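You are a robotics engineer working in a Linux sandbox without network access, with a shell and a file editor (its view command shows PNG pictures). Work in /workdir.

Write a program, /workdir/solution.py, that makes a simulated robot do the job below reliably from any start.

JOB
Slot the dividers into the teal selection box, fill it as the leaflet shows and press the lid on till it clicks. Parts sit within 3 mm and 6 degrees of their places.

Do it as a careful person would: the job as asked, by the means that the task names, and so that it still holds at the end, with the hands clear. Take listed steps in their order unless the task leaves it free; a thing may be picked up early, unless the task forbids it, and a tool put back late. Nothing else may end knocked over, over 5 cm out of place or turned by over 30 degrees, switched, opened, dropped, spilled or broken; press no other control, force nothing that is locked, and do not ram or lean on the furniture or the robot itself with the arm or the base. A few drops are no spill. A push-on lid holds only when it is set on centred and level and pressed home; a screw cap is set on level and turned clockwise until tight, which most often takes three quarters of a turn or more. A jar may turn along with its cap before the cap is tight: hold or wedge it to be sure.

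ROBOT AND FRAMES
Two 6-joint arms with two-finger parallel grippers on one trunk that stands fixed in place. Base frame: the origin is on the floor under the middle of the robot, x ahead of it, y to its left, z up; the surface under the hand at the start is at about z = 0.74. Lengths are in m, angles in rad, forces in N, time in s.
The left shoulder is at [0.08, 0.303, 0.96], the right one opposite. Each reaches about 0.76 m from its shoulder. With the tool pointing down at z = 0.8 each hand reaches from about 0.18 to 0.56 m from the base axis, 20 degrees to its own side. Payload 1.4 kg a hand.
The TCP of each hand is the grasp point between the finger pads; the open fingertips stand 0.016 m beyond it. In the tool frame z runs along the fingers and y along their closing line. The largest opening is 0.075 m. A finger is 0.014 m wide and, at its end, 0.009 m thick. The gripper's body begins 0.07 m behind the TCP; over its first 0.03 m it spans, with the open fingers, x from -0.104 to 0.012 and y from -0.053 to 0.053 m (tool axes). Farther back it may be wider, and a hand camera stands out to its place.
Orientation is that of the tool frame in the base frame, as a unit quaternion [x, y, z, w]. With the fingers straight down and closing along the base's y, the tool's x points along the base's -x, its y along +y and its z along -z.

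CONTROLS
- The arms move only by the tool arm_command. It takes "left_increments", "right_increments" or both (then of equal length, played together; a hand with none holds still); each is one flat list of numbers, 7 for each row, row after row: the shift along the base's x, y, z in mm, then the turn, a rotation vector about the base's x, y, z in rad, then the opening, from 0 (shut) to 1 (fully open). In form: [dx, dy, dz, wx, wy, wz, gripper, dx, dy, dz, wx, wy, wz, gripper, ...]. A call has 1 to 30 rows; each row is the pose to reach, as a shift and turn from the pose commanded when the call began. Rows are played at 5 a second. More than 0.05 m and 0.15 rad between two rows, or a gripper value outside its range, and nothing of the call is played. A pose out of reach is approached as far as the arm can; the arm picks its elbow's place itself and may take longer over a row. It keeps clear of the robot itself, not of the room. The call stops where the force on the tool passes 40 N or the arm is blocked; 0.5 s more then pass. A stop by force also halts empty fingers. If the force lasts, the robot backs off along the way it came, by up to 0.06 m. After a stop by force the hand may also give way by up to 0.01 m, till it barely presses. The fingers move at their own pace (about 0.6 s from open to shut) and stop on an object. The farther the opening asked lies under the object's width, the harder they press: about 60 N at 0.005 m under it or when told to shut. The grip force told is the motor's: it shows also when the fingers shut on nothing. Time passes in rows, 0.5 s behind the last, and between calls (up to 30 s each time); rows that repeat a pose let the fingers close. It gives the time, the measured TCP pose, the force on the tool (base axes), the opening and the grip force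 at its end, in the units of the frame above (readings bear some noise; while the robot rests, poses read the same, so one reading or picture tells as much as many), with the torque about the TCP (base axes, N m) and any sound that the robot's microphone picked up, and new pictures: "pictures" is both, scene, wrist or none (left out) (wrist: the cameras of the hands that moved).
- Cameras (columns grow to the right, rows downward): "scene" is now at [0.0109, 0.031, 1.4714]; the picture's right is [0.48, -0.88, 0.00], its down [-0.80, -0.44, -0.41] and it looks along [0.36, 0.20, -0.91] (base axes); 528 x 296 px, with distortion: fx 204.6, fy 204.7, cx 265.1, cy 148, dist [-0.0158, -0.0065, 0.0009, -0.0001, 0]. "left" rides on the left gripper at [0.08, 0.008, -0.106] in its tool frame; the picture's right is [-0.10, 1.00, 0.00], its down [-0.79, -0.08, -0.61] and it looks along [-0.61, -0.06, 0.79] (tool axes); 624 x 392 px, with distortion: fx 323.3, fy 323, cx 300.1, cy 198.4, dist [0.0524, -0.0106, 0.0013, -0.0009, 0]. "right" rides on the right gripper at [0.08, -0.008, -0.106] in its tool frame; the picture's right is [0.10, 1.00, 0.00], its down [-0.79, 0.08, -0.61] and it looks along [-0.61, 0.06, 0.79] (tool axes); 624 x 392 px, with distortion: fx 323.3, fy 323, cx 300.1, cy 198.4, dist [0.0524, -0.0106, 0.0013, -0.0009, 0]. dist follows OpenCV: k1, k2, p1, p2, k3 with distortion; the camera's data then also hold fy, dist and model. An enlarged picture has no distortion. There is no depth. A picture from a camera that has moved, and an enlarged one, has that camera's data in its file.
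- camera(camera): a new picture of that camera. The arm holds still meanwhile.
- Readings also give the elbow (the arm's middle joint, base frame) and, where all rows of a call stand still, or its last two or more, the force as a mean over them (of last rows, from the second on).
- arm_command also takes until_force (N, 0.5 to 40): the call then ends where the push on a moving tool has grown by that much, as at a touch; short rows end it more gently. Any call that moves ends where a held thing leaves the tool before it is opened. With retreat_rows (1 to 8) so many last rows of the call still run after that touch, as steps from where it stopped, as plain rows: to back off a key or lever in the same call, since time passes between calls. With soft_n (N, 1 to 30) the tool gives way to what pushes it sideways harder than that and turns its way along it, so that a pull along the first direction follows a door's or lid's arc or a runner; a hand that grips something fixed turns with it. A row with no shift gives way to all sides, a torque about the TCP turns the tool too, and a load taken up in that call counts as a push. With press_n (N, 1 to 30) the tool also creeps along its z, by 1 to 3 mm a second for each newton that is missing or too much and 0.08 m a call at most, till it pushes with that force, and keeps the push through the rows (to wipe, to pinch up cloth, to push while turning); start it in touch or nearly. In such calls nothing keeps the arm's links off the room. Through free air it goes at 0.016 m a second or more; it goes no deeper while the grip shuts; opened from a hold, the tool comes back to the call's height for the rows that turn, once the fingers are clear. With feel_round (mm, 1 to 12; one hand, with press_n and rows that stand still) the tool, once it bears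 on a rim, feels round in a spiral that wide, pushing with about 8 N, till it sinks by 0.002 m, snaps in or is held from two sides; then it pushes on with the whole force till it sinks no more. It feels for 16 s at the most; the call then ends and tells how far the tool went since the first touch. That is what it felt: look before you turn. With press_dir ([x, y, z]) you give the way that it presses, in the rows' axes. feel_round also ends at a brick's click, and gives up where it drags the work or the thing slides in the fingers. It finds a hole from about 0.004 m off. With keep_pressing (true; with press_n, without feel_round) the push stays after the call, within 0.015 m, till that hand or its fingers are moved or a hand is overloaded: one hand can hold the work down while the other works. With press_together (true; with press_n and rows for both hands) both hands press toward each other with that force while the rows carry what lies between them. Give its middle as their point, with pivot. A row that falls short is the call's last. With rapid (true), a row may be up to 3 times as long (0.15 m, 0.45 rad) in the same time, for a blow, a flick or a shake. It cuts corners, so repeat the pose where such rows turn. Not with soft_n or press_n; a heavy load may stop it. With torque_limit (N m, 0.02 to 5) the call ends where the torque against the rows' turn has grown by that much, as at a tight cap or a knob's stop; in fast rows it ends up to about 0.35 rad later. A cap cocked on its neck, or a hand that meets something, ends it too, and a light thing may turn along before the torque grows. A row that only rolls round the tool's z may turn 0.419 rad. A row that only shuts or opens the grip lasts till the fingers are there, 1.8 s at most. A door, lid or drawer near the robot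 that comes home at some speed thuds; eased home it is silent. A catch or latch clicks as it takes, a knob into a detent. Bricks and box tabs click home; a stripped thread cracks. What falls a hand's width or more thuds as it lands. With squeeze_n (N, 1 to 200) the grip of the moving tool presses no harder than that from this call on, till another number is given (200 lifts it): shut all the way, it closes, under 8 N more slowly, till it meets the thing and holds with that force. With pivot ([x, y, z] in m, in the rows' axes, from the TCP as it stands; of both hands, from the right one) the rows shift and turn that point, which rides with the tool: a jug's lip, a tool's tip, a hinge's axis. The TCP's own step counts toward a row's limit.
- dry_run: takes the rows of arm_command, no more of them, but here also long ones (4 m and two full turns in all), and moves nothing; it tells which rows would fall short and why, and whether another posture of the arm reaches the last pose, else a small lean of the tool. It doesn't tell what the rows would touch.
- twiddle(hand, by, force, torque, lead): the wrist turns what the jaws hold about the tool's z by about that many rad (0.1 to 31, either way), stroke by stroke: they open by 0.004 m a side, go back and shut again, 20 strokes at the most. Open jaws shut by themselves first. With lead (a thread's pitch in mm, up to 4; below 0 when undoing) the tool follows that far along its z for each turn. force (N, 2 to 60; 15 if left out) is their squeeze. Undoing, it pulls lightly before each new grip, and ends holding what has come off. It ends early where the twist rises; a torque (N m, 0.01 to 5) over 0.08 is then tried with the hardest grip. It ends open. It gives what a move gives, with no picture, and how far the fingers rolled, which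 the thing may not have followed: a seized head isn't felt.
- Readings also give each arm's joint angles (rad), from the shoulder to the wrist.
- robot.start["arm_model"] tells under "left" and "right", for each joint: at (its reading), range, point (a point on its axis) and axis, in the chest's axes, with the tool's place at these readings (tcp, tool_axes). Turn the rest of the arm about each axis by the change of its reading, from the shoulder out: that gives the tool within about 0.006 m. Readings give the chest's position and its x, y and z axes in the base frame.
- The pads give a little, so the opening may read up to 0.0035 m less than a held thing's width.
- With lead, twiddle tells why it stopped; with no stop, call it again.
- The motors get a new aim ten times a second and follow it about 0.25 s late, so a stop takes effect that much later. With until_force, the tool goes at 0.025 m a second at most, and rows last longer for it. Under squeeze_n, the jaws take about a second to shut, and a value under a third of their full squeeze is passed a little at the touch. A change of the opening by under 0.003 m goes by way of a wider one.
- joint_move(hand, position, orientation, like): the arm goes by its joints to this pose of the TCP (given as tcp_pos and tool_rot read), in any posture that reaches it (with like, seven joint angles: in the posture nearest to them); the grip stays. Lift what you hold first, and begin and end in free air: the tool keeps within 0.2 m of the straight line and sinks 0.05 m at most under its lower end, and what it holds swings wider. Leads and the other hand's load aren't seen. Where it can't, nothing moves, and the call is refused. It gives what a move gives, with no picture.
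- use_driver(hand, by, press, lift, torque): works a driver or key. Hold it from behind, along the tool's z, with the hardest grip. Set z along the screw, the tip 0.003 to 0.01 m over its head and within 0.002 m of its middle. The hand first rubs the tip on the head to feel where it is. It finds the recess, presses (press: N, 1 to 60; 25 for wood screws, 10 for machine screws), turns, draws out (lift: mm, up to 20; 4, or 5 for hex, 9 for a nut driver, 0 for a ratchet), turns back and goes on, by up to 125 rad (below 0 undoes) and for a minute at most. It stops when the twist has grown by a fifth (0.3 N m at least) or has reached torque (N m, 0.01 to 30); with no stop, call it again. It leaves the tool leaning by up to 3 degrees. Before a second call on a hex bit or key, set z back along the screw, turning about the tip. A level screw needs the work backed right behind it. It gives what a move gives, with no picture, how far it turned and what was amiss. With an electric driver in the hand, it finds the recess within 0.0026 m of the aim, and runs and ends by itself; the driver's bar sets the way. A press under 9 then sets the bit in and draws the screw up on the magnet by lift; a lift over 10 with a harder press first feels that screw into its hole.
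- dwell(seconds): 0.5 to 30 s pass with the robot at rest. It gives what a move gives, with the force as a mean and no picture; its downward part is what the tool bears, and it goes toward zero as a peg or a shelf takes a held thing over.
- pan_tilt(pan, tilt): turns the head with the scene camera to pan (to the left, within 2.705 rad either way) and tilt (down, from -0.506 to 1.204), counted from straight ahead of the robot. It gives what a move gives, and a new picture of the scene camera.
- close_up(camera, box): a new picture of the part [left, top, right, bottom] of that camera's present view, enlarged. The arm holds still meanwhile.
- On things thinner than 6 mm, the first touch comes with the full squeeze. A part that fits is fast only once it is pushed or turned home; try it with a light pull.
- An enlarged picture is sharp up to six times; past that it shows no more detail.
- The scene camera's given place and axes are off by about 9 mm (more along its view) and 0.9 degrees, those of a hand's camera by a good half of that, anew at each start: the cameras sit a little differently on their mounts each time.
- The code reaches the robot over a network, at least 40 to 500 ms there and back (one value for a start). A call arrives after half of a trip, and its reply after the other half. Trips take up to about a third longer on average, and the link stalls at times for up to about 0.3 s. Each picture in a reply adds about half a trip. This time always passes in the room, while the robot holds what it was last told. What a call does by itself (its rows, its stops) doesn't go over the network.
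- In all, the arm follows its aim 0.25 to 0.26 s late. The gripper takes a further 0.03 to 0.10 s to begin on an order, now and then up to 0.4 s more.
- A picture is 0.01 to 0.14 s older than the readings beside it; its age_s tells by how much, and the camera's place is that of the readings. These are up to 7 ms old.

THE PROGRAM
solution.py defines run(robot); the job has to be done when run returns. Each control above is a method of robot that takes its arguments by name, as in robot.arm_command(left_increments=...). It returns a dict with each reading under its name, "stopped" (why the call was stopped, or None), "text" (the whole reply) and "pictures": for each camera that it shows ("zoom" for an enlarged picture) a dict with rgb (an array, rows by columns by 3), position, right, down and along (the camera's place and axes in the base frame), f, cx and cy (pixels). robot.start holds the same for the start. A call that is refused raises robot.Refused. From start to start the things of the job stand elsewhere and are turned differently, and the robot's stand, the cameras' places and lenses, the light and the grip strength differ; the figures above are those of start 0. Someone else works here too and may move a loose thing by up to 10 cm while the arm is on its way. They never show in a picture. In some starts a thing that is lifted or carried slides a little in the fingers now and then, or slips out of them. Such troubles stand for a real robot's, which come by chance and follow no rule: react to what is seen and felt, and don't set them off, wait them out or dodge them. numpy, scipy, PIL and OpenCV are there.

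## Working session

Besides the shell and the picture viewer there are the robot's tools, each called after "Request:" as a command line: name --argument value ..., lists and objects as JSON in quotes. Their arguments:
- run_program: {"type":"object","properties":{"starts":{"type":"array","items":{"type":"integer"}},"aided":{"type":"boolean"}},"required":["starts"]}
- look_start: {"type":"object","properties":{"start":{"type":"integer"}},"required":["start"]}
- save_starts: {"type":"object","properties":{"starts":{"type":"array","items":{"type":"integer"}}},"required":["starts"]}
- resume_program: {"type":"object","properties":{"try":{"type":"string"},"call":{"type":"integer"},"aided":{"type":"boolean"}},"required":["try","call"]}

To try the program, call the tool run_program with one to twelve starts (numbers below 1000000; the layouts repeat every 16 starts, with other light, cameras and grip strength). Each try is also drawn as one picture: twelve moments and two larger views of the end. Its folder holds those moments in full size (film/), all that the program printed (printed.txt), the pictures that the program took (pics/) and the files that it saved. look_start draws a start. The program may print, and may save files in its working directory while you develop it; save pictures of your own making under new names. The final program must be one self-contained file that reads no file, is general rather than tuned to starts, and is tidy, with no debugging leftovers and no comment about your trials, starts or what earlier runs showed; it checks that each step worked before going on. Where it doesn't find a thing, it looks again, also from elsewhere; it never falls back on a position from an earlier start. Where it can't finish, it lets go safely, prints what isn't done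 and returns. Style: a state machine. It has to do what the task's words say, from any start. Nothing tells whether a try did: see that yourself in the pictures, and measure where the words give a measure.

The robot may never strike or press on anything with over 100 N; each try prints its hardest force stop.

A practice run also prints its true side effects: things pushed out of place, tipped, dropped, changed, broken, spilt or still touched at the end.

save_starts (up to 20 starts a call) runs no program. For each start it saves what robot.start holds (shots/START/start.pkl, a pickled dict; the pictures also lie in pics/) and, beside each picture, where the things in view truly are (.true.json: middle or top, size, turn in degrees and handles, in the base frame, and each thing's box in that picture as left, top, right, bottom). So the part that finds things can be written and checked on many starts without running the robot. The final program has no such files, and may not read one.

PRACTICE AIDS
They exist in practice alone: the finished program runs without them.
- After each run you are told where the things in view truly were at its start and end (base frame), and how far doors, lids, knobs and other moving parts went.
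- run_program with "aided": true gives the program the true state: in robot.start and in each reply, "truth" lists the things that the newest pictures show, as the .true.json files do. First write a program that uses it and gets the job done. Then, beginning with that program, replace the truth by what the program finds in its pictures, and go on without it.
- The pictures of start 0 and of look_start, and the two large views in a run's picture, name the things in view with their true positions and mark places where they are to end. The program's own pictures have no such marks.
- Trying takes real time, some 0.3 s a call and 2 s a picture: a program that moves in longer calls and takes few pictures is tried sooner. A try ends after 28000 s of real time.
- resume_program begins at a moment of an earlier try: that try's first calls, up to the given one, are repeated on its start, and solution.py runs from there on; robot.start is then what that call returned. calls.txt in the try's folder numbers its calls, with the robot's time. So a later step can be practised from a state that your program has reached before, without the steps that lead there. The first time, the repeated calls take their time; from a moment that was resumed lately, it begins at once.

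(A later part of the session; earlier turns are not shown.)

```bash
cd /workdir; sed -n 1,520p s/e_job.py
```

```text
# ---------------------------------------------------------------- planning a move

HOVER = 25 * MM


class Move:
    """How one arm is to take a part to a place. `hold` is the part's pose in the tool's frame;
    `pick` and `place` are the part's poses, turned so that the fingers close along their y."""

    def __init__(self, arm, part, pick, place, pitch):
        self.arm, self.part, self.kind = arm, part, part.kind
        self.pick, self.place, self.pitch = pick, place, pitch
        self.hold = inverse(part.kind.hand_on(pitch))
        self.warp, self.match = np.eye(4), 1.0
        self.goal, self.draw = None, 0.0

    def hand_at(self, pose):
        return pose @ inverse(self.hold)

    @property
    def held(self):
        return self.arm.pose @ self.hold

    @property
    def looks(self):
        return self.kind.model(racked=True) if self.kind in DIVIDERS else self.kind.model()

    def held_looks(self, **options):
        return self.kind.model(width=self.arm.width + MM, **options) if self.kind in BROWNIES else self.kind.model()

    @property
    def gripped(self):
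        return self.arm.holds(self.kind.grip)


def crowding(kind, pick, others):
    """How far the open fingers come within 6 mm of other brownies."""
    tips = apply(pick, [[x, y, 0] for x in (-0.02, -0.007, 0.007) for y in np.array([-1, 1]) * (kind.wide / 2 + 4 * MM)])
    gaps = [np.abs(apply(inverse(other.pose), tips)[:, :2]).max(1).min() - BROWNIE / 2 for other in others if other.kind in BROWNIES]
    return max(0.0, 6 * MM - min(gaps, default=1.0))


def sits_well(pose, place, within):
    twist = to_twist(inverse(place) @ pose)
    return np.linalg.norm(twist[:2]) < within and abs(twist[5]) < 0.07


def short_of(kind, hold, place, box):
    """How far above its place a part is let go, so that the fingertips stay out of narrow gaps."""
    if kind not in BROWNIES:
        return 0.0
    by_wall = np.abs(apply(inverse(box) @ place, [Y * BROWNIE / 2, -Y * BROWNIE / 2])[:, :2]).max() > 65 * MM
    tips = apply(inverse(box) @ place @ inverse(hold), [[x * MM, 0, FINGER_TIP] for x in (4, -8)])[:, 2].min()
    return max(MM, (3 * MM if by_wall else DIVIDER_TOP + 4 * MM) - tips)


def plan_move(arms, parts, loose, place, box):
    """The easiest way to bring one of some parts to a place, or None. The first arm is preferred."""
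    kind, best = parts[0].kind, (np.inf, None)
    for pitch in np.arange(0, 0.75, 0.1):
        hand = kind.hand_on(pitch)
        for rank, arm in enumerate(arms):
            def strain(pose):
                low = arm.strain(pose @ hand)
                return low if low == np.inf else max(low, arm.strain(raised(pose @ hand, 0.055)))

            basis = pitch + 2 * max(0.0, pitch - 0.35) + 0.25 * rank
            if basis + 30 * min(short_of(kind, inverse(hand), place @ T, box) for T in kind.turns) >= best[0]:
                continue
            places = [(short_of(kind, inverse(hand), place @ T, box), place @ T) for T in kind.turns]
            places = [(30 * short + strain(raised(T, short)), short, T) for short, T in places]
            least = basis + min(cost for cost, _, _ in places)
            for part in parts:
                others = [other for other in loose if other is not part]
                for pick in (part.pose @ T for T in kind.turns):
                    cost = 100 * crowding(kind, pick, others) + 0.1 * part.distance(box)
                    if least + cost < best[0]:
                        cost += basis + strain(pick)
                        for place_cost, short, T in places:
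                            total = cost + place_cost + 0.03 * abs(wrap(yaw_of(T) - yaw_of(pick)))
                            if total < best[0]:
                                best = (total, Move(arm, part, pick, T, pitch))
    return best[1]


def plan_draw(arms, loose, box, most):
    """A move that draws the rack away from the robot, if a divider stands too near it to be taken."""
    racked = sorted((part for part in loose if part.kind in DIVIDERS), key=lambda part: part.pose[0, 3])
    if not racked:
        return None
    arm = min(arms, key=lambda arm: abs(arm.chain.points[0, 1] - racked[0].pose[1, 3]))
    grips = [racked[0].pose @ T @ racked[0].kind.hand_on(0) for T in racked[0].kind.turns]
    need = next((s for s in np.arange(0, 60, 2) * MM if any(arm.reaches(frame(X * s) @ T) for T in grips)), 0.0)
    for part in racked[1:] if need > 0 and most > MM else []:
        move = plan_move([arm], [part], loose, frame(X * min(need + 6 * MM, most)) @ part.pose, box)
        if move is not None:
            move.draw = move.place[0, 3] - move.pick[0, 3]
            return move
    return None


# ---------------------------------------------------------------- the job

WORK_AREA = np.array([0.13, -0.56]), np.array([0.68, 0.58])
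BOX_PLAY = spread([0.4 * MM] * 2, 0.1 * MM, [0.001] * 2, 0.003)
ON_TABLE = spread([3 * MM] * 2, 1.0 * MM, [0.01] * 2, 0.05)
KNOB_IN_FINGERS = spread(MM, 0.3 * MM, 0.5 * MM, 0.003, 0.01, 0.001)
DIVIDER_IN_FINGERS = spread(0.2 * MM, 0.3 * MM, 0.3 * MM, 0.01, 0.003, 0.01)
FAR_REACHES = (20, 12, 6, 4, 2.5, 2)
IN_FINGERS = spread(3 * MM, 0.5 * MM, 3 * MM, 0.015, 0.08, 0.03)
MOST_TRIES = 6
MOST_DRAW = 48 * MM


class Job:
    """The state machine. Each state is a method that returns the next state, or None at the end."""

    def __init__(self, robot):
        self.robot = robot
        self.arms = [Arm(robot, side) for side in ("left", "right")]
        self.busy = None
        self.anchor = self.box = self.scene = self.scene_fix = None
        self.loose, self.placed, self.audited = [], {}, set()
        self.fresh_start = self.find_box
        self.move = None
        self.holding = False
        self.drawn = 0.0
        self.tries = Counter()

    def run(self, state):
        while state is not None:
            dbg("--", state.__name__, lvl=2)  #DBG
            try:
                state = state()
            except (Halted, self.robot.Refused) as e:
                dbg("HALTED in", state.__name__, e)  #DBG
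                state = self.recover

    # -- helpers

    @property
    def goal(self):
        return next((place for place in LEAFLET if place not in self.placed), None)

    def again(self, what, most):
        """Count a try at something for the present place; whether there may be another."""
        self.tries[what] += 1
        return self.tries[what] <= most

    def park(self):
        """Take the arm that is at work away from the table."""
        arm = self.busy
        if arm is None:
            return
        if arm.pose[2, 3] < 0.86:
            arm.line(raised(arm.pose, 0.87 - arm.pose[2, 3]), 0.015, 0, hold=0)
        arm.go(hand_down([0.3, 0.45 if arm.side == "left" else -0.45, 1.1], 0, 0.5), 0.04)
        self.busy = None

    def engage(self, arm):
        """Let one arm have the table to itself."""
        if self.busy is not arm:
            self.park()
        self.busy = arm

    def release(self, opening=None):
        move, arm = self.move, self.move.arm
        arm.grip(opening or move.kind.parted, 4)
        self.holding = False
        arm.line(raised(arm.pose, 0.045), 0.008, 0, hold=0)
        arm.aim = None

    def zoom(self, point, times):
        half = self.scene.size / times / 2
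        middle = np.clip(self.scene.pixels(point), half, self.scene.size - half)
        box = np.round(np.r_[middle - half, middle + half]).astype(int).tolist()
        view = View(self.robot.close_up(camera="scene", box=box)["pictures"]["zoom"])
        view.pose = self.scene_fix @ view.pose
        return view

    def hide_contents(self, view, but=None):
        for place in self.placed:
            if place is not but and place.kind is not LID:
                view.hide(apply(inverse(view.pose) @ self.box @ place.pose, place.kind.corners), 2)

    def sight_box(self, arm, view, held=None, least=0.5):
        """Fit the box in a hand's view, which tells where that hand is. Returns whether it was seen."""
        bare = view.hidden.copy()
        self.hide_contents(view)
        if held is not None:
            view.hide(apply(inverse(arm.mount) @ held.hold, held.kind.corners), 4)
        box = arm.measure(view, self.anchor, box_edges, BOX_PLAY, least)
        if box is None:
            guesses = box_guesses(view, inverse(view.pose) @ self.anchor, 0.06)
            box = arm.measure(view, self.anchor, box_edges, BOX_PLAY, least, guesses, FAR_REACHES)
        view.hidden = bare
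        dbg("box", arm.side, arm.last_fit.shift * 1000, "share %.2f n %d s %.1f" % (arm.last_fit.share, arm.last_fit.count, arm.last_fit.surprise), lvl=2 if box is not None else 1)  #DBG
        if box is not None:
            self.box = box
        return box is not None

    def head_on_box(self):
        """An enlarged view of the box from the head, placed by the box's edges."""
        view = self.zoom(self.box[:3, 3] + Z * 0.005, 4.5)
        for arm in self.arms:
            arm.hide_in(view)
        bare = view.hidden.copy()
        self.hide_contents(view)
        fit = best_fit(view, box_edges, inverse(view.pose) @ self.box, spread([0.7 * MM] * 3, [0.003] * 3), reaches=(4, 2.5, 2))
        if fit.share > 0.4:
            view.pose = self.box @ inverse(fit.T)
        dbg("head box", fit.shift * 1000, "share %.2f" % fit.share, lvl=2)  #DBG
        view.hidden = bare
        return view

    def take_stock(self, views, low, high, kinds):
        """Replace what is known of the loose parts in the part of the table that some views show."""
        plan = Plan(views, TRAYED_TOP, np.maximum(low, WORK_AREA[0]), np.minimum(high, WORK_AREA[1]))
        finders = {find_brownies: BROWNIES, find_dividers: DIVIDERS, find_lid: [LID]}
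        wanted = [place.kind for place in LEAFLET if place not in self.placed and place.kind in kinds]
        for finder, its_kinds in finders.items():
            if any(kind in wanted for kind in its_kinds):
                found = [part for part in finder(plan, self.loose) if part.distance(self.box) > BOX_HALF * 1.2]
                dbg("found", [(p.kind.name[:7], np.round(p.pose[:3, 3] * 1000).astype(int).tolist()) for p in found], lvl=2)  #DBG
                self.loose = found + [part for part in self.loose if part.kind not in its_kinds or not (
                    plan.covers(part) or any(part.distance(new.pose) < 15 * MM for new in found))]

    # -- states: getting to know the table

    def find_box(self):
        for arm in self.arms:
            self.engage(arm)
        self.park()
        for pan, tilt in ((0, 1.1), (0.3, 1.0), (-0.3, 1.0)):
            self.scene = View(self.robot.pan_tilt(pan=pan, tilt=tilt)["pictures"]["scene"])
            self.scene_fix = np.eye(4)
            rough = spot_box(Plan([self.scene], BOX_TOP, *WORK_AREA))
            if rough is None:
                continue
            view = self.zoom(rough[:3, 3], 4)
            expected = inverse(view.pose) @ rough
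            doubt = spread([20 * MM] * 3, [0.015] * 2, 0.05)
            fits = [best_fit(view, box_edges, expected, doubt, [guess]) for guess in box_guesses(view, expected, 0.06)]
            fit = max(fits, key=lambda fit: fit.count * teal_share(view, fit.T) ** 4)
            dbg("scene box", fit.shift * 1000, "share %.2f" % fit.share)  #DBG
            if fit.share > 0.7 and teal_share(view, fit.T) > 0.9:
                seen = view.pose @ fit.T
                self.anchor = self.box = level([*seen[:2, 3], BOX_TOP], yaw_of(seen))
                self.scene_fix = self.box @ inverse(seen)
                self.scene.pose = self.scene_fix @ self.scene.pose
                self.fresh_start = self.calibrate
                return self.calibrate
        return self.give_up

    def calibrate(self):
        """Let each hand see the box from several sides, to learn the errors of its arm and its camera."""
        for arm in self.arms:
            self.engage(arm)
            inward = 1 if arm.side == "right" else -1
            views = []
            for yaw, pitch, back, aside, up in ((20, 0, 0, 0, 100), (-25, 12, 30, -30, 70), (0, 0, -20, 30, 55),
                                                (50, 20, 40, 0, 90), (90, 0, 0, 30, 55), (100, 15, 30, -30, 100)):
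                for lean in range(0, 45, 5):
                    T = hand_down(self.box[:3, 3] + Z * up * MM, inward * np.radians(yaw), np.radians(pitch + lean))
                    T[:2, 3] += (unit(T[:2, 0]) * (back + 2 * lean) + T[:2, 1] * aside * inward) * MM
                    if arm.reaches(T):
                        arm.go(T, opening=FULL_OPENING)
                        views.append(arm.look())
                        break
            if not (arm.find_mount(views) and self.learn_errors(arm, views) >= 3):
                return self.calibrate if self.again("calibrate", 1) else self.give_up
        self.fresh_start = self.survey
        return self.survey

    def learn_errors(self, arm, views):
        """Fit the box in a hand's views, in two rounds. Returns in how many of them it was seen."""
        seen = []
        for view in views * 2:
            if view not in seen:
                arm.hide_hand(view, FULL_OPENING)
                expected = inverse(arm.model(*view.reading)[0] @ arm.mount) @ self.anchor
                guesses = [expected, *box_guesses(view, expected, 0.06 if seen else 0.15)]
                if arm.measure(view, self.anchor, box_edges, BOX_PLAY / 10, 0.72, guesses, FAR_REACHES) is not None:
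                    seen.append(view)
                dbg("cal", arm.side, arm.last_fit.shift * 1000, "share %.2f s %.1f" % (arm.last_fit.share, arm.last_fit.surprise), lvl=2 if view in seen else 1)  #DBG
        return len(seen)

    def survey(self):
        """Find the loose parts with the head's camera."""
        self.park()
        shift = np.array([30, 70, 0]) * MM * (0, 1, -1)[self.tries["survey"] % 3]
        views = [self.zoom(shift + [x, y, TABLE], 4) for x in (0.28, 0.5) for y in (-0.35, -0.11, 0.13, 0.39)]
        self.loose = []
        self.take_stock(views, *WORK_AREA, (*DIVIDERS, *BROWNIES, LID))
        dbg("survey", [p.kind.name[:7] for p in self.loose])  #DBG
        return self.choose

    def sweep(self):
        """Look over the table with the hands' cameras for a part that the head doesn't see."""
        for y, yaw in ((0.38, 0.2), (0.14, 0.0), (0.2, -0.9), (-0.2, 0.9), (-0.14, 0.0), (-0.38, -0.2)):
            arm, T = self.arms[y < 0], hand_down([0.27, y, 0.93], yaw)
            if arm.reaches(T):
                self.engage(arm)
                arm.go(T, opening=FULL_OPENING)
                self.take_stock([arm.look()], *WORK_AREA, [self.goal.kind])
                if any(part.kind is self.goal.kind for part in self.loose):
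                    break
        return self.choose

    # -- states: fetching a part

    def choose(self):
        goal = self.goal
        dbg_state(self)  #DBG
        due = {place for place in self.placed if place.kind not in DIVIDERS} - self.audited
        if due and (goal is None or goal.kind is LID):
            return self.audit
        if goal is None:
            return self.finish
        if not self.again("choose", 3 * MOST_TRIES):
            return self.give_up
        parts = [part for part in self.loose if part.kind is goal.kind]
        arms = self.arms if goal.kind in BROWNIES else self.arms[::-1]
        self.move = plan_draw(arms, self.loose, self.box, MOST_DRAW - self.drawn)
        if self.move is None and parts:
            self.move = plan_move(arms, parts, self.loose, self.box @ goal.pose, self.box)
        if self.move is None:
            dbg("no plan for", goal.kind.name, len(parts))  #DBG
            return self.survey if self.again("survey", 2) else self.sweep if self.again("sweep", 2) else self.give_up
        dbg("== %d" % LEAFLET.index(goal), goal.kind.name, self.move.arm.side, self.move.pick[:3, 3] * 1000, "yaw %.0f>%.0f pitch %.1f" % (np.degrees(yaw_of(self.move.pick)), np.degrees(yaw_of(self.move.place)), self.move.pitch))  #DBG
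        self.move.goal = goal
        return self.scout

    def scout(self):
        """Look at the part and its neighbours from a little way off."""
        move, arm = self.move, self.move.arm
        self.engage(arm)
        arm.go(raised(move.hand_at(move.pick), HOVER) @ frame(-Z * 0.06), opening=move.kind.wide)
        middle = move.pick[:2, 3]
        self.take_stock([arm.look()], middle - 0.13, middle + 0.13, [move.kind])
        for part in self.loose:
            pick = part.kind.nearest(part.pose, move.pick)
            if part.kind is move.kind and part.distance(move.pick) < 15 * MM and abs(wrap(yaw_of(pick) - yaw_of(move.pick))) < 0.15:
                move.part, move.pick = part, pick
                return self.take_aim
        dbg("scout: gone")  #DBG
        return self.choose

    def take_aim(self):
        move, arm, kind = self.move, self.move.arm, self.move.kind
        for _ in range(3):
            arm.line(raised(move.hand_at(move.pick), HOVER), 0.007)
            view = arm.look()
            near = steps_to(8 * MM, MM)
            guess = search(view, inverse(view.pose) @ move.pick, move.looks, (0, near), (1, near))
            pose = arm.measure(view, move.pick, move.looks, ON_TABLE, 0.45 if kind is LID else 0.55, [guess], (5, 3, 2))
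            dbg("aim", arm.last_fit.shift * 1000, "share %.2f s %.1f" % (arm.last_fit.share, arm.last_fit.surprise), lvl=2 if pose is not None else 1)  #DBG
            if pose is None:
                self.loose.remove(move.part)
                return self.back_off
            move.pick = move.part.pose = pose
            miss = to_twist(inverse(raised(pose, HOVER)) @ move.held)
            dbg("  miss", miss * 1000, lvl=2)  #DBG
            if np.abs(miss[:2]).max() < 5 * MM and abs(miss[5]) < 0.04:
                break
        return self.grasp

    def grasp(self):
        move, arm, kind = self.move, self.move.arm, self.move.kind
        for _ in range(3):
            arm.line(move.hand_at(move.pick), 0.004)
            if abs((move.held - move.pick)[2, 3]) < 2 * MM:
                break
        arm.trim(move.hand_at(move.pick), 0.9 * MM)
        view = arm.look()
        fit = best_fit(view, move.looks, inverse(view.pose) @ move.pick, spread([0.8 * MM] * 2, 0.6 * MM, [0.004] * 2, 0.01), reaches=(6, 3, 2))
        dbg("last look", fit.shift * 1000, "share %.2f" % fit.share)  #DBG
        if fit.share < 0.35:
            return self.back_off
        # The fingers centre the part between them, and square it unless its knob is round.
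        off = to_twist(inverse(move.held) @ view.pose @ fit.T) * [1, 0, 1, kind is LID, 1, kind is LID]
        arm.clasp(kind.grip)
        move.hold = move.hold @ from_twist(off)
        dbg("grasp off", off * 1000, "width %.1f" % (arm.width * 1000), arm.pinch)  #DBG
        if not move.gripped:
            return self.back_off
        if move.draw:
            return self.draw_rack
        if kind in BROWNIES:
            self.learn_warp(arm.look())
        self.loose.remove(move.part)
        self.holding = True
        arm.line(raised(arm.pose, BOX_TOP + 12 * MM + kind.size[2] - move.held[2, 3]), 0.007, 0.3, hold=0)
        return self.show_divider if kind in DIVIDERS else self.carry

    def back_off(self):
        dbg("BACK OFF")  #DBG
        self.release(self.move.kind.wide)
        return self.choose

    def draw_rack(self):
        """Draw the rack out by the gripped divider."""
        move, arm = self.move, self.move.arm
        before, extra = arm.pose, 0.0
        for _ in range(4):
            arm.line(frame(X * (move.draw + extra)) @ before, 0.003, 0)
            drawn = (arm.pose - before)[0, 3]
            dbg("drawn", move.draw * 1000, (arm.pose - before)[:3, 3] * 1000, arm.force)  #DBG
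            if drawn > move.draw - 2 * MM:
                break
            extra = min(extra + 0.8 * (move.draw - drawn), 15 * MM)
        self.drawn += max(drawn, 2 * MM)
        for part in self.loose:
            if part.kind in DIVIDERS:
                part.pose = frame(X * drawn) @ part.pose
        self.release()
        return self.choose

    # -- states: putting it in place

    def seek_held(self, view, reach, tilt):
        """Search for a brownie or the lid in the fingers, as far as it may have slid and turned."""
        move = self.move
        T = inverse(move.arm.mount) @ move.hold @ move.warp
        near = steps_to(reach, 1.5 * MM)
        guess = search(view, T, move.held_looks(), (0, near), (2, near), (4, steps_to(tilt, 0.04)))
        fits = [best_fit(view, move.held_looks(), start, IN_FINGERS, reaches=(5, 3, 2, 2)) for start in (T, guess)]
        fit = max(fits, key=lambda fit: fit.count + 3 * (fit is fits[0]))
        dbg("seek held", to_twist(inverse(T) @ fit.T) * 1000, "share %.2f n %d w %.1f" % (fit.share, fit.count, move.arm.width * 1000))  #DBG
        return fit

    def learn_warp(self, view):
        """Note how far the fit of a freshly squeezed brownie is from where it truly is."""
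        fit = self.seek_held(view, 3 * MM, 0.04)
        self.move.warp = inverse(self.move.hold) @ self.move.arm.mount @ fit.T
        self.move.match = fit.share

    def held_still(self, view, **options):
        """Whether a brownie lies in the fingers as it did."""
        move = self.move
        expected = inverse(move.arm.mount) @ move.hold @ move.warp
        fit = best_fit(view, move.held_looks(**options), expected, spread([0.15 * MM] * 3, [0.004] * 3), reaches=(2,))
        dbg("held still", "share %.2f of %.2f w %.1f f %.1f" % (fit.share, move.match, move.arm.width * 1000, self.robot.last.get(move.arm.side + "_finger_force", -1)), lvl=2)  #DBG
        return fit.share > (0.4 if options else max(0.45, 0.75 * move.match))

    def sight_held(self, view):
        """Measure how the part lies in the fingers. Returns whether it is there."""
        move, arm, kind = self.move, self.move.arm, self.move.kind
        if not move.gripped:
            return False
        if kind in BROWNIES:
            if self.held_still(view):
                return True
            fit = self.seek_held(view, 12 * MM, 0.6)
            move.match = fit.share
        else:
            doubt = KNOB_IN_FINGERS if kind is LID else DIVIDER_IN_FINGERS
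            fit = best_fit(view, move.held_looks(), inverse(arm.mount) @ move.hold, doubt)
            dbg("held", fit.shift * 1000, "share %.2f n %d w %.1f" % (fit.share, fit.count, arm.width * 1000), lvl=2 if fit.share > 0.4 and fit.surprise < 2 else 1)  #DBG
        if fit.share > 0.4:
            move.hold = arm.mount @ fit.T @ inverse(move.warp)
        return fit.share > 0.4 or kind in DIVIDERS

    def sight_side_on(self):
        """Measure from the head how a divider lies along the fingers."""
        move = self.move
        view = self.head_on_box()
        doubt = spread(10 * MM, 0.4 * MM, 2 * MM, 0.01, 0.1, 0.004)
        expected = inverse(view.pose) @ move.held
        guess = search(view, expected, move.kind.model(), (0, steps_to(30 * MM, 1.5 * MM)), (2, steps_to(9 * MM, 1.5 * MM)), (4, steps_to(0.5, 0.02)))
        fit = best_fit(view, move.kind.model(), expected, doubt, [guess], (4, 2.5, 2))
        dbg("side on", fit.shift * 1000, "share %.2f n %d" % (fit.share, fit.count))  #DBG
        seen = fit.share > 0.6 and fit.doubt[0, 0] < MM ** 2
        if seen:
            move.hold = move.hold @ from_twist(fit.shift * [1, 0, 1, 0, 1, 0])
        return seen

    @property
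    def place(self):
        return self.move.kind.nearest(self.box @ self.move.goal.pose, self.move.place)

    @property
    def over_place(self):
        """The part's pose with its foot just above the rim."""
        return raised(self.place, BOX_TOP + 8 * MM + self.move.kind.size[2] - self.place[2, 3])

    def miss(self, pose):
        """The held part's twist away from a pose, and how far that puts its ends off sideways."""
        twist = to_twist(inverse(pose) @ self.move.held)
        return twist, np.linalg.norm(twist[:2]) + abs(twist[5]) * self.move.kind.size[0] / 2

    def sight_both(self):
        move, arm = self.move, self.move.arm
        view = arm.look()
        held = self.sight_held(view)
        return self.sight_box(arm, view, *((None, 0.25) if move.kind is LID else (move,))) and held

    def show_divider(self):
        """Hold the divider across the head's line of sight, and measure how it lies along the fingers."""
        move, arm = self.move, self.move.arm
        across = self.box @ level([SLOT, 0, 16 * MM + DIVIDER[2]], np.pi / 2)
        shown = min((across @ T for T in move.kind.turns),
                    key=lambda T: arm.strain(move.hand_at(T)) + abs(wrap(yaw_of(T) - yaw_of(move.place))))
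        arm.go(move.hand_at(shown), 0.02)
        self.sight_both()
        return self.carry if self.sight_side_on() else self.recover

    def carry(self):
        """Bring the part over its place, turned as suits the way that it lies in the fingers."""
        move, arm = self.move, self.move.arm
        if move.kind not in DIVIDERS:
            view = arm.look()
            if not self.sight_held(view):
                return self.recover
            if move.kind is LID and Part(LID, move.held).distance(self.box) > 2 * BOX_HALF:
                move.hold = inverse(arm.pose) @ square_lid(view, move.held, 0.12)[0]

        def cost(place):
            short = short_of(move.kind, move.hold, place, self.box)
            strain = max(arm.strain(move.hand_at(raised(place, height))) for height in (short, 0.05))
```

```bash
cd /workdir; sed -n 520,760p s/e_job.py
```

```text
            strain = max(arm.strain(move.hand_at(raised(place, height))) for height in (short, 0.05))
            return strain + 30 * short + 0.1 * abs(wrap(yaw_of(place) - yaw_of(move.place)))

        best = min((self.place @ T for T in move.kind.turns), key=cost)
        if cost(best) < np.inf:
            move.place = best
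        else:
            dbg("NO REACH")  #DBG
            if move.kind not in DIVIDERS:
                return self.put_back
            # The box's floor will turn a divider level that hangs askew in the fingers.
            move.hold = frame(move.hold[:3, 3], inverse(move.kind.hand_on(move.pitch))[:3, :3])
        arm.go(move.hand_at(raised(self.over_place, 0.012)), 0.02)
        return self.align

    def align(self):
        move, arm = self.move, self.move.arm
        arm.line(move.hand_at(self.over_place))
        for attempt in range(6):
            if not self.sight_both():
                return self.recover
            twist, off = self.miss(self.over_place)
            dbg("  align", twist * 1000, lvl=2)  #DBG
            tilt = np.abs(twist[3:5]).max()
            if off > 8 * MM or tilt > 0.1:
                return self.recover
            if off < ((2.0 if move.kind in BROWNIES else 1.0) + 0.2 * attempt) * MM and tilt < 0.025:
                break
            if off > 3 * MM or tilt > 0.015:
                arm.line(move.hand_at(self.over_place))
            arm.trim(move.hand_at(self.over_place))
        return self.lower_brownie if move.kind in BROWNIES else self.dip_divider if move.kind in DIVIDERS else self.press_lid

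    def lower_brownie(self):
        move, arm = self.move, self.move.arm
        short = short_of(move.kind, move.hold, self.place, self.box)
        arm.line(move.hand_at(raised(self.place, short + MM)))
        for attempt in range(5):
            view = arm.look()
            self.sight_box(arm, view, move)
            target = raised(self.place, short)
            twist, off = self.miss(target)
            still = self.held_still(view, boxed=True)
            dbg("lowered", twist * 1000, arm.force)  #DBG
            if off > 5 * MM or not (still or self.tries["recover"] > 1):
                return self.recover
            level_enough = twist[2] < 3 * MM and np.abs(twist[3:5]).max() < 0.03
            if level_enough and off < (0.8 + 0.1 * attempt) * MM:
                break
            if not level_enough:
                arm.line(move.hand_at(raised(target, MM)))
            arm.trim(move.hand_at(target))
        return self.let_go

    def dip_divider(self):
        """Lower the divider's foot inside the rim. Where an end lands on the rim, rise and shift away from it."""
        move, arm = self.move, self.move.arm
        dipped = raised(self.over_place, -18 * MM)
        arm.line(move.hand_at(dipped), 0.002, 0, hold=2)
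        twist, _ = self.miss(dipped)
        dbg("dipped", twist * 1000, arm.force, "torque %.2f" % (arm.torque @ dipped[:3, 1]))  #DBG
        if twist[2] < 4 * MM:
            return self.lower_divider
        if not self.again("dip", 5 * (1 + self.tries["recover"])):
            return self.recover
        move.hold = move.hold @ frame(-X * 2.5 * MM * np.sign(arm.torque @ dipped[:3, 1] - 0.07))
        arm.line(move.hand_at(raised(self.over_place, 6 * MM)))
        return self.align

    def lower_divider(self):
        move, arm = self.move, self.move.arm
        arm.line(move.hand_at(raised(self.place, -3 * MM)), 0.003, 0, hold=2)
        self.sight_box(arm, arm.look(), move)
        twist, _ = self.miss(self.place)
        dbg("lowered", twist * 1000, arm.force)  #DBG
        return self.let_go if twist[2] < (12 if self.tries["recover"] else 4) * MM else self.recover

    def press_lid(self):
        move, arm = self.move, self.move.arm
        arm.line(move.hand_at(raised(self.place, 8 * MM)), 0.003, 0.3)
        self.sight_both()
        dbg("lid near", self.miss(self.place)[0] * 1000)  #DBG
        arm.trim(move.hand_at(self.place))
        arm.line(move.hand_at(raised(self.place, 2 * MM)), 0.003, 0)
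        reply = arm.grip(0, 10, press_n=30, press_dir=[0, 0, -1])
        arm.aim = None
        dbg("pressed", self.miss(self.place)[0] * 1000, "snap" in reply["text"])  #DBG
        if self.miss(self.place)[0][2] < (3 if "snap" in reply["text"] else -2) * MM:
            return self.let_go
        arm.line(move.hand_at(raised(self.over_place, 12 * MM)), 0.004, 0)
        return self.align if self.again("press", 1) else self.put_back

    def let_go(self):
        self.release()
        return self.inspect

    # -- states: checking and mending

    def sight_placed(self, view, move):
        """The pose of a part that should sit at its place in the box, or None."""
        kind, place = move.kind, move.kind.nearest(self.box @ move.goal.pose, move.place)
        model = kind.model(boxed=True) if kind in BROWNIES else kind.model()
        expected = inverse(view.pose) @ place
        guesses = [expected]
        if kind in BROWNIES:
            near = steps_to(6 * MM, MM)
            guesses.append(search(view, expected, model, (0, near), (1, near), (5, steps_to(0.28, 0.07))))
        doubt = spread([4 * MM] * 2, 0.3 * MM, [0.003] * 2, 0.1 if kind in BROWNIES else 0.01)
        fit = best_fit(view, model, expected, doubt, guesses, (5, 3, 2, 2))
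        dbg("placed", kind.name[:7], move.goal.pose[:2, 3] * 1000, "world", (place[:3, :3] @ fit.shift[:3] * 1000)[:2], "%.1f deg" % np.degrees(fit.shift[5]), "share %.2f" % fit.share)  #DBG
        return view.pose @ fit.T if fit.share > (0.5 if kind in BROWNIES else 0.35) else None

    def inspect(self):
        """See that the part sits in its place, from the hand or else from the head."""
        move, arm, kind = self.move, self.move.arm, self.move.kind
        arm.grip(FULL_OPENING, 3)
        view = arm.look()
        self.placed[move.goal] = move
        self.sight_box(arm, view, least=0.25 if kind is LID else 0.5)
        seen = self.sight_placed(view, move)
        if seen is None:
            self.park()
            view = self.head_on_box()
            seen = self.sight_placed(view, move)
        if seen is None and self.shows_teal(view, move.goal) != (kind is LID):
            dbg("NOT THERE")  #DBG
            del self.placed[move.goal]
            return self.survey
        if kind in BROWNIES and seen is not None and not sits_well(seen, self.place, 2 * MM) and self.again("nudge", 4):
            move.pick = seen
            return self.nudge
        self.tries.clear()
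        return self.choose

    def shows_teal(self, view, place):
        """Whether a view is mostly teal where the top of a part belongs."""
        reach = 8 * MM if place.kind is LID else 0.4 * place.kind.size[0]
        tints = view.tints_at(apply(self.box @ place.pose, np.linspace(-reach, reach, 21)[:, None] * X))
        return len(tints) > 0 and np.median(tints[:, 0]) < -0.12

    def nudge(self):
        """Slide a brownie to the middle of its cell with the fingertips on its top."""
        move, arm, kind = self.move, self.move.arm, self.move.kind
        move.hold = inverse(kind.hand_on(move.pitch, 2 * MM))
        if self.busy is not arm:
            return self.revisit
        arm.grip(14 * MM, 3)
        for height in (24 * MM, 10 * MM):
            arm.line(move.hand_at(raised(move.pick, height)), 0.004)
        arm.trim(move.hand_at(move.pick), 1.5 * MM)
        arm.line(move.hand_at(move.pick), 0.002, 0)
        dbg("nudge", self.miss(move.pick)[0] * 1000, arm.force)  #DBG
        touch = inverse(move.pick) @ arm.pose
        arm.trim(self.place @ touch)
        dbg("nudged", to_twist(inverse(self.place @ touch) @ arm.pose) * 1000, arm.force)  #DBG
        arm.line(raised(arm.pose, 0.05), 0.008, 0, hold=0)
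        return self.inspect

    def audit(self):
        """With the hands away, see from the head that the brownies, or the lid, still sit in their places."""
        self.park()
        view = self.head_on_box()
        for place, move in self.placed.items():
            if place.kind not in DIVIDERS and place not in self.audited:
                self.audited.add(place)
                self.move, seen = move, self.sight_placed(view, move)
                if seen is None or not sits_well(seen, self.place, 2.4 * MM):
                    return self.revisit
        return self.choose

    def revisit(self):
        """Bring the hand back over a placed part for a close look."""
        move = self.move
        dbg("REVISIT")  #DBG
        self.engage(move.arm)
        move.arm.go(raised(self.place @ move.kind.hand_on(move.pitch), 0.06), opening=FULL_OPENING)
        return self.inspect

    # -- states: setbacks and the end

    def recover(self):
        """After a stop or a doubt: rise clear, and go on with the part if it is still held."""
        move, arm = self.move, self.busy
        if arm is None or not self.again("recover", MOST_TRIES):
            return self.give_up
        dbg("RECOVER", arm.width * 1000, arm.pose[:3, 3] * 1000)  #DBG
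        arm.look()  #DBG
        if self.box is not None: self.zoom(arm.pose[:3, 3], 3)  #DBG
        self.holding = self.holding and move.gripped
        if not self.holding:
            arm.grip(max(arm.opening, arm.width + 8 * MM))
        if arm.pose[2, 3] < 0.85:
            arm.line(raised(arm.pose, 0.855 - arm.pose[2, 3]), 0.006, 0)
        self.holding = self.holding and move.gripped
        if not self.holding:
            return self.fresh_start
        if move.kind in DIVIDERS:
            return self.show_divider
        return self.carry if self.tries["recover"] % 3 else self.put_back

    def set_down(self):
        """Set the held part down where it was taken from."""
        move, arm = self.move, self.move.arm
        T = move.hand_at(move.pick)
        if not arm.reaches(T):
            T = move.pick @ move.kind.hand_on(move.pitch)
        arm.line(raised(arm.pose, max(0.0, 0.85 - arm.pose[2, 3])), 0.006, 0)
        arm.go(raised(T, 0.06), 0.02)
        arm.line(T, 0.004, 0)
        self.release(move.kind.wide)

    def put_back(self):
        """Set the held part down, to take it afresh."""
        dbg("PUT BACK")  #DBG
        self.set_down()
        self.loose.append(self.move.part)
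        return self.choose

    def give_up(self):
        with suppress(Halted, self.robot.Refused):
            if self.holding:
                self.set_down()
        with suppress(Halted, self.robot.Refused):
            if self.busy is not None:
                self.busy.grip(max(self.busy.opening, self.busy.width + 8 * MM))
            self.park()
        missing = Counter(place.kind.name for place in LEAFLET if place not in self.placed)
        print("Not done:", ", ".join(f"{count} x {name}" for name, count in missing.items()) or "the last check")
        return None

    def finish(self):
        self.park()
        print("The box is filled and its lid is on.")
        return None


def run(robot):
    robot = Counted(robot)  #DBG
    job = Job(robot)
    return dbg_run(job, job.find_box)  #DBG
    job.run(job.find_box)
```

```bash
cd /workdir; cat s/d_arm.py s/y_dbg.py
```

```text
# ---------------------------------------------------------------- the arms

JOINTS = [0, 1, 3, 4, 5, 6]
FRICTION = np.array([8.5, 26, 23, 24, 20, 15]) * 1e-3
BACKLASH = np.array([3, 1, 0, 2, 3, 1.6]) * 1e-3
WANDER = 2.5e-3
PLATE_EDGE, PLATE_TOP = 0.171, 0.856


class Halted(Exception):
    """The robot stopped a move before its end."""


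def hand_parts(opening):
    """Points that outline the fingers, the gripper's body, the wrist and the camera, in the tool's frame."""
    def block(xs, ys, zs):
        return np.array([[x, y, z] for x in xs for y in ys for z in zs]) * MM

    half = opening / 2 / MM
    fingers = [np.concatenate([block((7, -8 - 0.9 * (16 - z)), (side * half, side * (half + 3 + 0.38 * (16 - z))), [z])
                               for z in range(16, -71, -8)]) for side in (-1, 1)]
    body = min(half + 35, 53)
    return fingers + [block((12, -104), (-body, body), (-75, -105)), block((-6, -82), (-36, 36), (-105, -230)),
                      block((66, 108), (-26, 26), (-94, -138)), np.r_[block([88], (-16, 16), [-120]), block([0], (-16, 16), [-200])]]


BULK = np.clip(np.concatenate(hand_parts(60 * MM)), [-1, -58 * MM, -1], [1, 58 * MM, 1])


def clearance(T):
    """How far a hand at a pose keeps from the plate that carries the arms."""
    points = apply(T, BULK)
    return np.min(points[points[:, 2] < PLATE_TOP, 0], initial=1.0) - PLATE_EDGE


class Chain:
    """An arm's kinematics as the motors read them."""

    def __init__(self, start, side):
        model, chest = start["arm_model"][side], np.array(start["chest position"])
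        self.home = np.array(model["at"])[JOINTS]
        self.points = np.array(model["point"])[JOINTS] + chest
        self.axes = unit(np.array(model["axis"], float)[JOINTS])
        self.limits = np.array(model["range"])[JOINTS]
        self.tool = frame(model["tcp"] + chest, Rotation.from_matrix(np.array(model["tool_axes"]).T).as_matrix())

    def forward(self, q):
        """The tool's pose and its Jacobian."""
        R, p, axes, points = np.eye(3), np.zeros(3), [], []
        for axis, point, angle in zip(self.axes, self.points, q - self.home):
            axes.append(R @ axis)
            points.append(R @ point + p)
            R = R @ turn(axis * angle)
            p = points[-1] - R @ point
        T = frame(p, R) @ self.tool
        return T, np.vstack([np.cross(axes, T[:3, 3] - points).T, np.transpose(axes)])

    def seed(self, T):
        heading = np.arctan2(*(T[1::-1, 3] - self.points[0, 1::-1]))
        return np.array([heading, 1.0, 1.2, 0.9, np.pi / 2, wrap(heading - np.arctan2(-T[0, 1], T[1, 1]))])

    def solve(self, T, q=None):
        q = self.seed(T) if q is None else q.copy()
        for _ in range(25):
            F, J = self.forward(q)
            miss = np.r_[T[:3, 3] - F[:3, 3], turn_vector(T[:3, :3] @ F[:3, :3].T)]
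            if np.abs(miss).max() < 1e-5:
                break
            step = np.linalg.solve(J.T @ J + 1e-5 * np.eye(6), J.T @ miss)
            q += step * min(1, 0.4 / np.abs(step).max())
        return np.r_[q[:5], wrap(q[5])]


class Arm:
    """One arm. A Kalman filter, fed by the hand's camera, tells where the tool truly is for a
    reading. Moves lead each joint by its friction and droop, which are learnt on the way."""

    def __init__(self, robot, side):
        self.robot, self.side = robot, side
        self.chain = Chain(robot.start, side)
        self.leads = np.array([-FRICTION, FRICTION])
        self.read(robot.start)
        self.aim = None
        self.opening = FULL_OPENING
        self.sense = np.zeros(6)
        read_tool = frame(robot.start[side + "_tcp_pos"], Rotation.from_quat(robot.start[side + "_tool_rot"]).as_matrix())
        self.mount = inverse(read_tool) @ View(robot.start["pictures"][side]).pose
        # Errors: joint zeros, their passing part, backlash, droop, the arm's foot and the tool.
        self.errors = np.r_[np.zeros(12), -BACKLASH, np.zeros(18)]
        self.doubt = spread([0.03] * 6, [WANDER] * 6, [0.0015] * 6, [0.03] * 6,
                            [0.015] * 3, [0.025] * 3, [0.002] * 3, [0.01] * 3)
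        self.last_look = self.q

    def read(self, reply):
        self.q = np.array(reply[self.side + "_joint angles"])[JOINTS]
        self.width = reply[self.side + "_grip_width"]
        self.pinch = reply[self.side + "_finger_force"]
        self.torque = np.array(reply[self.side + "_ft_torque"])
        self.force = np.array(reply[self.side + "_contact_force"])  #DBG

    # -- where the tool truly is

    def model(self, q, sense):
        """The tool's true pose at a reading, and its derivative by the errors."""
        lever = self.chain.forward(q)[1][2]
        terms = np.hstack([np.eye(6), np.eye(6), np.diag(sense), np.diag(lever)])
        T, J = self.chain.forward(q + terms @ self.errors[:24])
        foot = self.chain.points[0]
        T = frame(foot) @ from_twist(self.errors[24:30]) @ frame(-foot) @ T @ from_twist(self.errors[30:])
        by_foot = np.eye(6)
        by_foot[:3, 3:] = -skew(T[:3, 3] - foot)
        return T, np.hstack([J @ terms, by_foot, np.kron(np.eye(2), T[:3, :3])])

    @property
    def pose(self):
        return self.model(self.q, self.sense)[0]

    def joints_for(self, T, sense=np.zeros(6), q=None, rounds=3):
        q = self.chain.solve(T) if q is None else q
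        for _ in range(rounds):
            q = self.chain.solve(T @ inverse(self.model(q, sense)[0]) @ self.chain.forward(q)[0], q)
        return q

    def strain(self, T):
        """A cost for a pose, which grows as the elbow stretches and is infinite out of reach."""
        q = self.joints_for(T, rounds=1)
        slack = np.min([q - self.chain.limits[:, 0], self.chain.limits[:, 1] - q])
        miss = np.abs(to_twist(inverse(T) @ self.model(q, np.zeros(6))[0])).max()
        if miss > 0.015 or slack < 0.06 or q[2] < 0.7 or clearance(self.chain.forward(q)[0]) < 0:
            return np.inf
        return 1.2 * max(0.0, 1.15 - q[2]) + 3 * max(0.0, 0.9 - q[2])

    def reaches(self, T):
        return self.strain(T) < np.inf

    # -- seeing

    def look(self):
        view = View(self.robot.camera(camera=self.side)["pictures"][self.side])
        view.reading = (self.q, self.sense.copy())
        view.pose = self.pose @ self.mount
        self.hide_hand(view, self.width)
        return view

    def hide_hand(self, view, width):
        view.hidden[:] = 0
        eye = inverse(self.mount)
        edges = finger_edges(width)
        for finger in (edges[:3], edges[3:]):
            points = np.concatenate([edge.points for edge in finger])
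            inner = np.c_[np.full(2, FINGER_FRONT * MM), np.full(2, points[-1, 1]), [FINGER_TIP, -0.05]]
            base = [FINGER_FRONT * MM, points[-1, 1] + np.sign(points[-1, 1]) * 34 * MM, -0.07]
            for part in (points[points[:, 2] > -0.008], np.r_[points[points[:, 2] < 0.0], [base]]):
                view.hide(apply(eye, np.r_[part, inner]), 4)
        view.hidden[int(0.8 * view.size[1]):] = 1

    def hide_in(self, view):
        """Mark this hand in another camera's view."""
        for points in hand_parts(self.width):
            view.hide(apply(inverse(view.pose) @ self.pose, points), 2)

    def find_mount(self, views):
        """Place the camera on the hand by the open fingers' outline in the mean of some pictures."""
        mean = View({**views[0].picture, "rgb": np.mean([view.rgb for view in views], 0)})
        mean.hidden[int(0.79 * mean.size[1]):] = 1
        edges = finger_edges(FULL_OPENING)
        points = np.concatenate([e.points for e in edges])
        side = np.concatenate([e.outward[:, 1] for e in edges])
        slope = cv2.Sobel(cv2.GaussianBlur(mean.rgb.mean(2), (0, 0), 2), cv2.CV_32F, 1, 0)
        shifts = np.stack(np.meshgrid(*[np.arange(-10, 10.1, 1.0) * MM] * 3), -1).reshape(-1, 3)
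        eye = inverse(self.mount)
        uv = mean.project(apply(eye, points + shifts[:, None]))
        votes = np.clip(map_coordinates(slope, [uv[..., 1], uv[..., 0]], order=0, mode="nearest") * side, -20, 60)
        guess = eye @ frame(shifts[np.argmax(votes.sum(1))])
        doubt = spread([5 * MM] * 3, [0.008] * 3)
        fit = best_fit(mean, lambda _: edges, eye, doubt, [guess], (6, 4, 2.5, 2))
        dbg("mount", self.side, fit.shift * 1000, "share %.2f" % fit.share)  #DBG
        if fit.share > 0.5:
            self.mount = inverse(fit.T)
        return fit.share > 0.5

    def measure(self, view, pose, model, free, least, guesses=(None,), reaches=(8, 4, 2.5, 2)):
        """Fit a thing that is expected at `pose`, give or take the covariance `free`.
        A good fit also corrects the arm's errors. Returns the thing's pose, or None."""
        q, sense = view.reading
        fade = np.ones(36)
        fade[6:12] = np.exp(-np.linalg.norm(q - self.last_look) / 0.3)
        self.errors, self.last_look = self.errors * fade, q
        self.doubt = self.doubt * np.outer(fade, fade) + np.diag(1 - fade ** 2) * WANDER ** 2
        tool, H = self.model(q, sense)
        carry = np.eye(6)
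        carry[:3, 3:] = -skew(pose[:3, 3] - tool[:3, 3])
        H = np.kron(np.eye(2), pose[:3, :3].T) @ carry @ H
        doubt = H @ self.doubt @ H.T + free + spread([0.15 * MM] * 3, [0.0015] * 3)
        fit = best_fit(view, model, inverse(tool @ self.mount) @ pose, doubt, guesses, reaches)
        self.last_fit = fit  #DBG
        if fit.share < least or fit.surprise > 8:
            return None
        gain = self.doubt @ H.T @ np.linalg.inv(doubt)
        self.errors = self.errors - gain @ fit.shift
        self.doubt = self.doubt - gain @ (doubt - fit.doubt) @ gain.T
        view.pose = self.model(q, sense)[0] @ self.mount
        return pose @ from_twist(free @ np.linalg.solve(doubt, fit.shift))

    # -- moving

    def resync(self):
        """Command the pose that is read, so that the commanded pose is known again."""
        self.aim = self.chain.forward(self.q)[0]
        with suppress(self.robot.Refused):
            self.read(self.robot.joint_move(hand=self.side, position=self.aim[:3, 3].tolist(),
                                            orientation=Rotation.from_matrix(self.aim[:3, :3]).as_quat().tolist(),
                                            like=np.insert(self.q, 2, 0).tolist()))

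    def play(self, aims, opening=None, **options):
        """Play joint aims, one a row. Returns the last reply."""
        if opening is not None:
            self.opening = opening
        if self.aim is None:
            self.resync()
        rows, last = [], self.aim
        for q in aims:
            T = self.chain.forward(q)[0]
            T[0, 3] -= min(clearance(T), 0.0)
            shift, spin = T[:3, 3] - last[:3, 3], turn_vector(T[:3, :3] @ last[:3, :3].T)
            parts = int(max(np.linalg.norm(shift) / 0.048, np.linalg.norm(spin) / 0.145)) + 1
            rows += [frame(last[:3, 3] + shift * k, turn(spin * k) @ last[:3, :3]) for k in np.arange(1, parts + 1) / parts]
            last = T
        for first in range(0, len(rows), 30):
            batch = rows[first:first + 30]
            numbers = [np.r_[(T[:3, 3] - self.aim[:3, 3]) / MM, turn_vector(T[:3, :3] @ self.aim[:3, :3].T),
                             np.clip(self.opening / FULL_OPENING, 0, 1)] for T in batch]
            reply = self.robot.arm_command(**{self.side + "_increments": np.ravel(numbers).tolist()},
                                           pictures="none", **options)
            self.read(reply)
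            self.aim = batch[-1]
            dbg_reply(self, reply)  #DBG
            if reply["stopped"] or "approached as far" in reply["text"]:
                self.aim = None
                raise Halted(reply["stopped"] or "out of reach")
        return reply

    def lead(self, sense):
        """By how much the aims must lead the readings for the joints to slide in a sense."""
        return self.leads.mean(0) + sense * np.ptp(self.leads, axis=0) / 2

    def follow(self, path, rate, hold=1, **options):
        """Make the joints follow a path of readings; learn at a rate from where they end."""
        path = np.array(path)
        steps = gaussian_filter1d(np.diff(np.r_[[self.q], path], axis=0), 0.8, axis=0, mode="nearest")
        senses = np.clip(steps * len(path) / 0.002, -1, 1)
        for sense in senses:
            self.sense = np.where(np.abs(sense) > 0.9, np.sign(sense), self.sense)
        aims = list(path + self.lead(senses))
        reply = self.play(aims + aims[-1:] * hold, **options)
        nominal = np.array([-FRICTION, FRICTION])
        self.leads += rate * (path[-1] - self.q) * (senses[-1] * [[-1], [1]] > 0.9)
        self.leads = nominal + np.clip(self.leads - nominal, -0.9 * FRICTION, 0.9 * FRICTION)
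        dbg("follow", self.side, (self.q - path[-1]) * 1000, "leads", np.round(self.leads * 1000).astype(int).tolist(), lvl=3)  #DBG
        return reply

    def go(self, T, pace=0.03, **options):
        """Move to a true pose, to within a few millimetres. The joints turn evenly, and so does the height change."""
        goal = self.joints_for(T)
        ends = [self.chain.forward(q)[0] for q in (self.q, goal)]
        count = int(max(np.linalg.norm(ends[1][:3, 3] - ends[0][:3, 3]), np.abs(goal - self.q).max() / 3) / pace) + 2
        path = []
        for part in np.arange(1, count + 1) / count:
            part = (part + np.sin(np.pi * part / 2) ** 2) / 2
            q = self.q + (goal - self.q) * part
            between = self.chain.forward(q)[0]
            between[2, 3] = ends[0][2, 3] + (ends[1][2, 3] - ends[0][2, 3]) * part
            path.append(self.chain.solve(between, q))
        return self.follow(path, 0.3, **options)

    def line(self, T, pace=0.003, rate=0.6, **options):
        """Move the tool slowly along a straight line to a true pose."""
        start = self.pose
        gap = to_twist(inverse(start) @ T)
        count = int(max(np.linalg.norm(gap[:3]), 0.1 * np.linalg.norm(gap[3:])) / pace) + 2
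        change = self.joints_for(T, self.sense, self.q) - self.q
        sense = np.where(np.abs(change) > 0.004, np.sign(change), self.sense)
        path, q = [], self.q
        for part in np.arange(1, count + 1) / count:
            q = self.joints_for(start @ from_twist(gap * part), sense, q, rounds=2)
            path.append(q)
        return self.follow(path, rate, **options)

    def trim(self, T, within=0.5 * MM, most=20 * MM):
        """Take up a small miss in x, y and heading with the wrist, whose joints slip in the finest steps."""
        for attempt in range(6):
            pose, J = self.model(self.q, self.sense)
            miss = np.r_[(T - pose)[:2, 3], turn_vector(T[:3, :3] @ pose[:3, :3].T)[2]]
            dbg("trim", miss * 1000, lvl=3)  #DBG
            if not within * (1 + attempt / 5) < np.linalg.norm(miss * [1, 1, 0.07]) < most:
                break
            step = np.r_[0, 0, 0, np.linalg.solve(J[np.ix_([0, 1, 5], [3, 4, 5])], miss)]
            sense = np.where(np.abs(step) > 0.0015, np.sign(step), self.sense)
            step = (step - self.errors[12:18] * (sense - self.sense)) * (np.abs(step) > 0.0015)
            self.follow([self.q + np.sign(step) * np.maximum(0.85 * np.abs(step), 0.002)], 0.7, hold=2)

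    def grip(self, opening, rows=4, **options):
        """Work the fingers, or press, with the joints at ease."""
        return self.play([self.q + self.lead(0)] * rows, opening, **options)

    def clasp(self, grip):
        """Close the fingers, and wait till they rest on what is between them."""
        for attempt in range(7):
            before = self.width
            with suppress(Halted):
                self.grip(grip.stop, 3, squeeze_n=grip.squeeze + 0.15 * max(0, attempt - 1))
                dbg("clasp %.1f/%.1f" % (self.width * 1000, self.pinch), lvl=2)  #DBG
                if abs(self.width - before) < 0.4 * MM and self.width < grip.most:
                    return

    def holds(self, grip):
        return grip.least < self.width < grip.most + 3 * MM and (self.width > grip.stop + 1.5 * MM or self.pinch > 1.5)


import pickle, os, time
np.set_printoptions(precision=1, suppress=True, linewidth=200)
DBG = dict(level=0, n=0, draw=True, call=0, log=[])
def dbg(*a, lvl=1):
    s = ' '.join(str(x) for x in a)
    with open('dbg.txt', 'a') as f: f.write('%d %s\n' % (DBG['call'], s))
    if lvl <= DBG['level']: print(DBG['call'], s)
def dbg_reply(arm, r):
    extra = [l for l in r['text'].split('\n') if not l.startswith(('left_', 'right_', 'chest', 'head', 'clock', 'left joints', 'right joints', 'truth'))]
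    if extra or r['stopped']: dbg('  !', r['stopped'], extra)
def dbg_fit(view, fit, model):
    if not DBG['draw']: return
    im = np.clip(view.rgb[..., ::-1], 0, 255).astype(np.uint8).copy()
    im[view.hidden > 0] = im[view.hidden > 0] * 0.8 + np.array([0, 0, 20])
    im = cv2.resize(im, None, fx=2, fy=2, interpolation=cv2.INTER_CUBIC)
    for e in model(inverse(fit.T)[:3, 3]):
        if not len(e.points): continue
        for p in view.project(apply(fit.T, e.points)):
            cv2.circle(im, tuple(np.round(p * 2 + 0.5).astype(int).tolist()), 1, (0, 0, 255), -1)
        P, h, a, n = trace(view, fit.T, e, 2)
        m = np.abs(np.sum((view.project(apply(fit.T, P)) - h) * a, 1)) < 1
        for p in h[m]:
            cv2.circle(im, tuple(np.round(p * 2 + 0.5).astype(int).tolist()), 1, (0, 255, 0), -1)
    DBG['n'] += 1
    cv2.putText(im, 'share %.2f n %d' % (fit.share, fit.count), (5, 760), 0, 0.8, (0, 255, 255), 2)
    cv2.imwrite('fit%03d_%03d.jpg' % (DBG['call'], DBG['n']), im, [cv2.IMWRITE_JPEG_QUALITY, 80])
def dbg_keep(tag, **k):
    DBG['log'].append((DBG['call'], tag, pickle.loads(pickle.dumps(k))))
class Counted:
    def __init__(s, r): s._r = r; s.truth = {}
    def __getattr__(s, n):
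        f = getattr(s._r, n)
        if not callable(f) or isinstance(f, type): return f
        def g(**k):
            DBG['call'] += 1
            r = f(**k)
            if 'left_finger_force' in r or 'right_finger_force' in r: s.last = r
            return r
        return g
def dbg_save():
    pickle.dump(DBG['log'], open('keep.pkl', 'wb'))
def dbg_state(job):
    d = dict(job.__dict__); d.pop('robot'); d['move'] = None; d['holding'] = False; d['scene'] = (job.scene.picture, job.scene.pose)
    d['arms'] = [{k: v for k, v in a.__dict__.items() if k not in ('robot', 'chain', 'last_fit')} | {'chain': a.chain.__dict__} for a in job.arms]
    d['busy'] = job.busy and job.busy.side
    d['loose'] = [(p.kind.name, p.pose) for p in job.loose]; d['placed'] = [(LEAFLET.index(p), m.arm.side, m.place, m.pitch) for p, m in job.placed.items()]; d['audited'] = set(); d['fresh_start'] = None
    pickle.dump(d, open('state%03d.pkl' % DBG['call'], 'wb'))
def dbg_resume(robot, path):
    d = pickle.load(open(path, 'rb')); job = Job.__new__(Job); job.__dict__.update(d); job.robot = robot; job.arms = []
    for a in d['arms']:
        arm = Arm.__new__(Arm); arm.__dict__.update(a); arm.robot = robot; arm.chain = Chain.__new__(Chain); arm.chain.__dict__.update(a['chain']); arm.aim = None
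        job.arms.append(arm)
    r = robot.dwell(seconds=0.5)
    for arm in job.arms: arm.read(r)
    job.busy = next((a for a in job.arms if a.side == d['busy']), None)
    job.scene = View(d['scene'][0]); job.scene.pose = d['scene'][1]
    kinds = {p.kind.name: p.kind for p in LEAFLET}
    job.loose = [Part(kinds[n], T) for n, T in d['loose']]; job.placed = {}; job.fresh_start = job.survey
    for e in d['placed']:
        i, side, place, pitch = e if isinstance(e, tuple) else (e, 'left', job.box, 0)
        m = Move(job.arms[side == 'right'], LEAFLET[i], place, place, pitch); m.goal = LEAFLET[i]; job.placed[LEAFLET[i]] = m
    return job

def dbg_run(job, state):
    import traceback
    try:
        job.run(state)
    except Exception as e:
        dbg(traceback.format_exc()); print('CRASH', repr(e), traceback.extract_tb(e.__traceback__)[-1][1:3])
    dbg_save()
```

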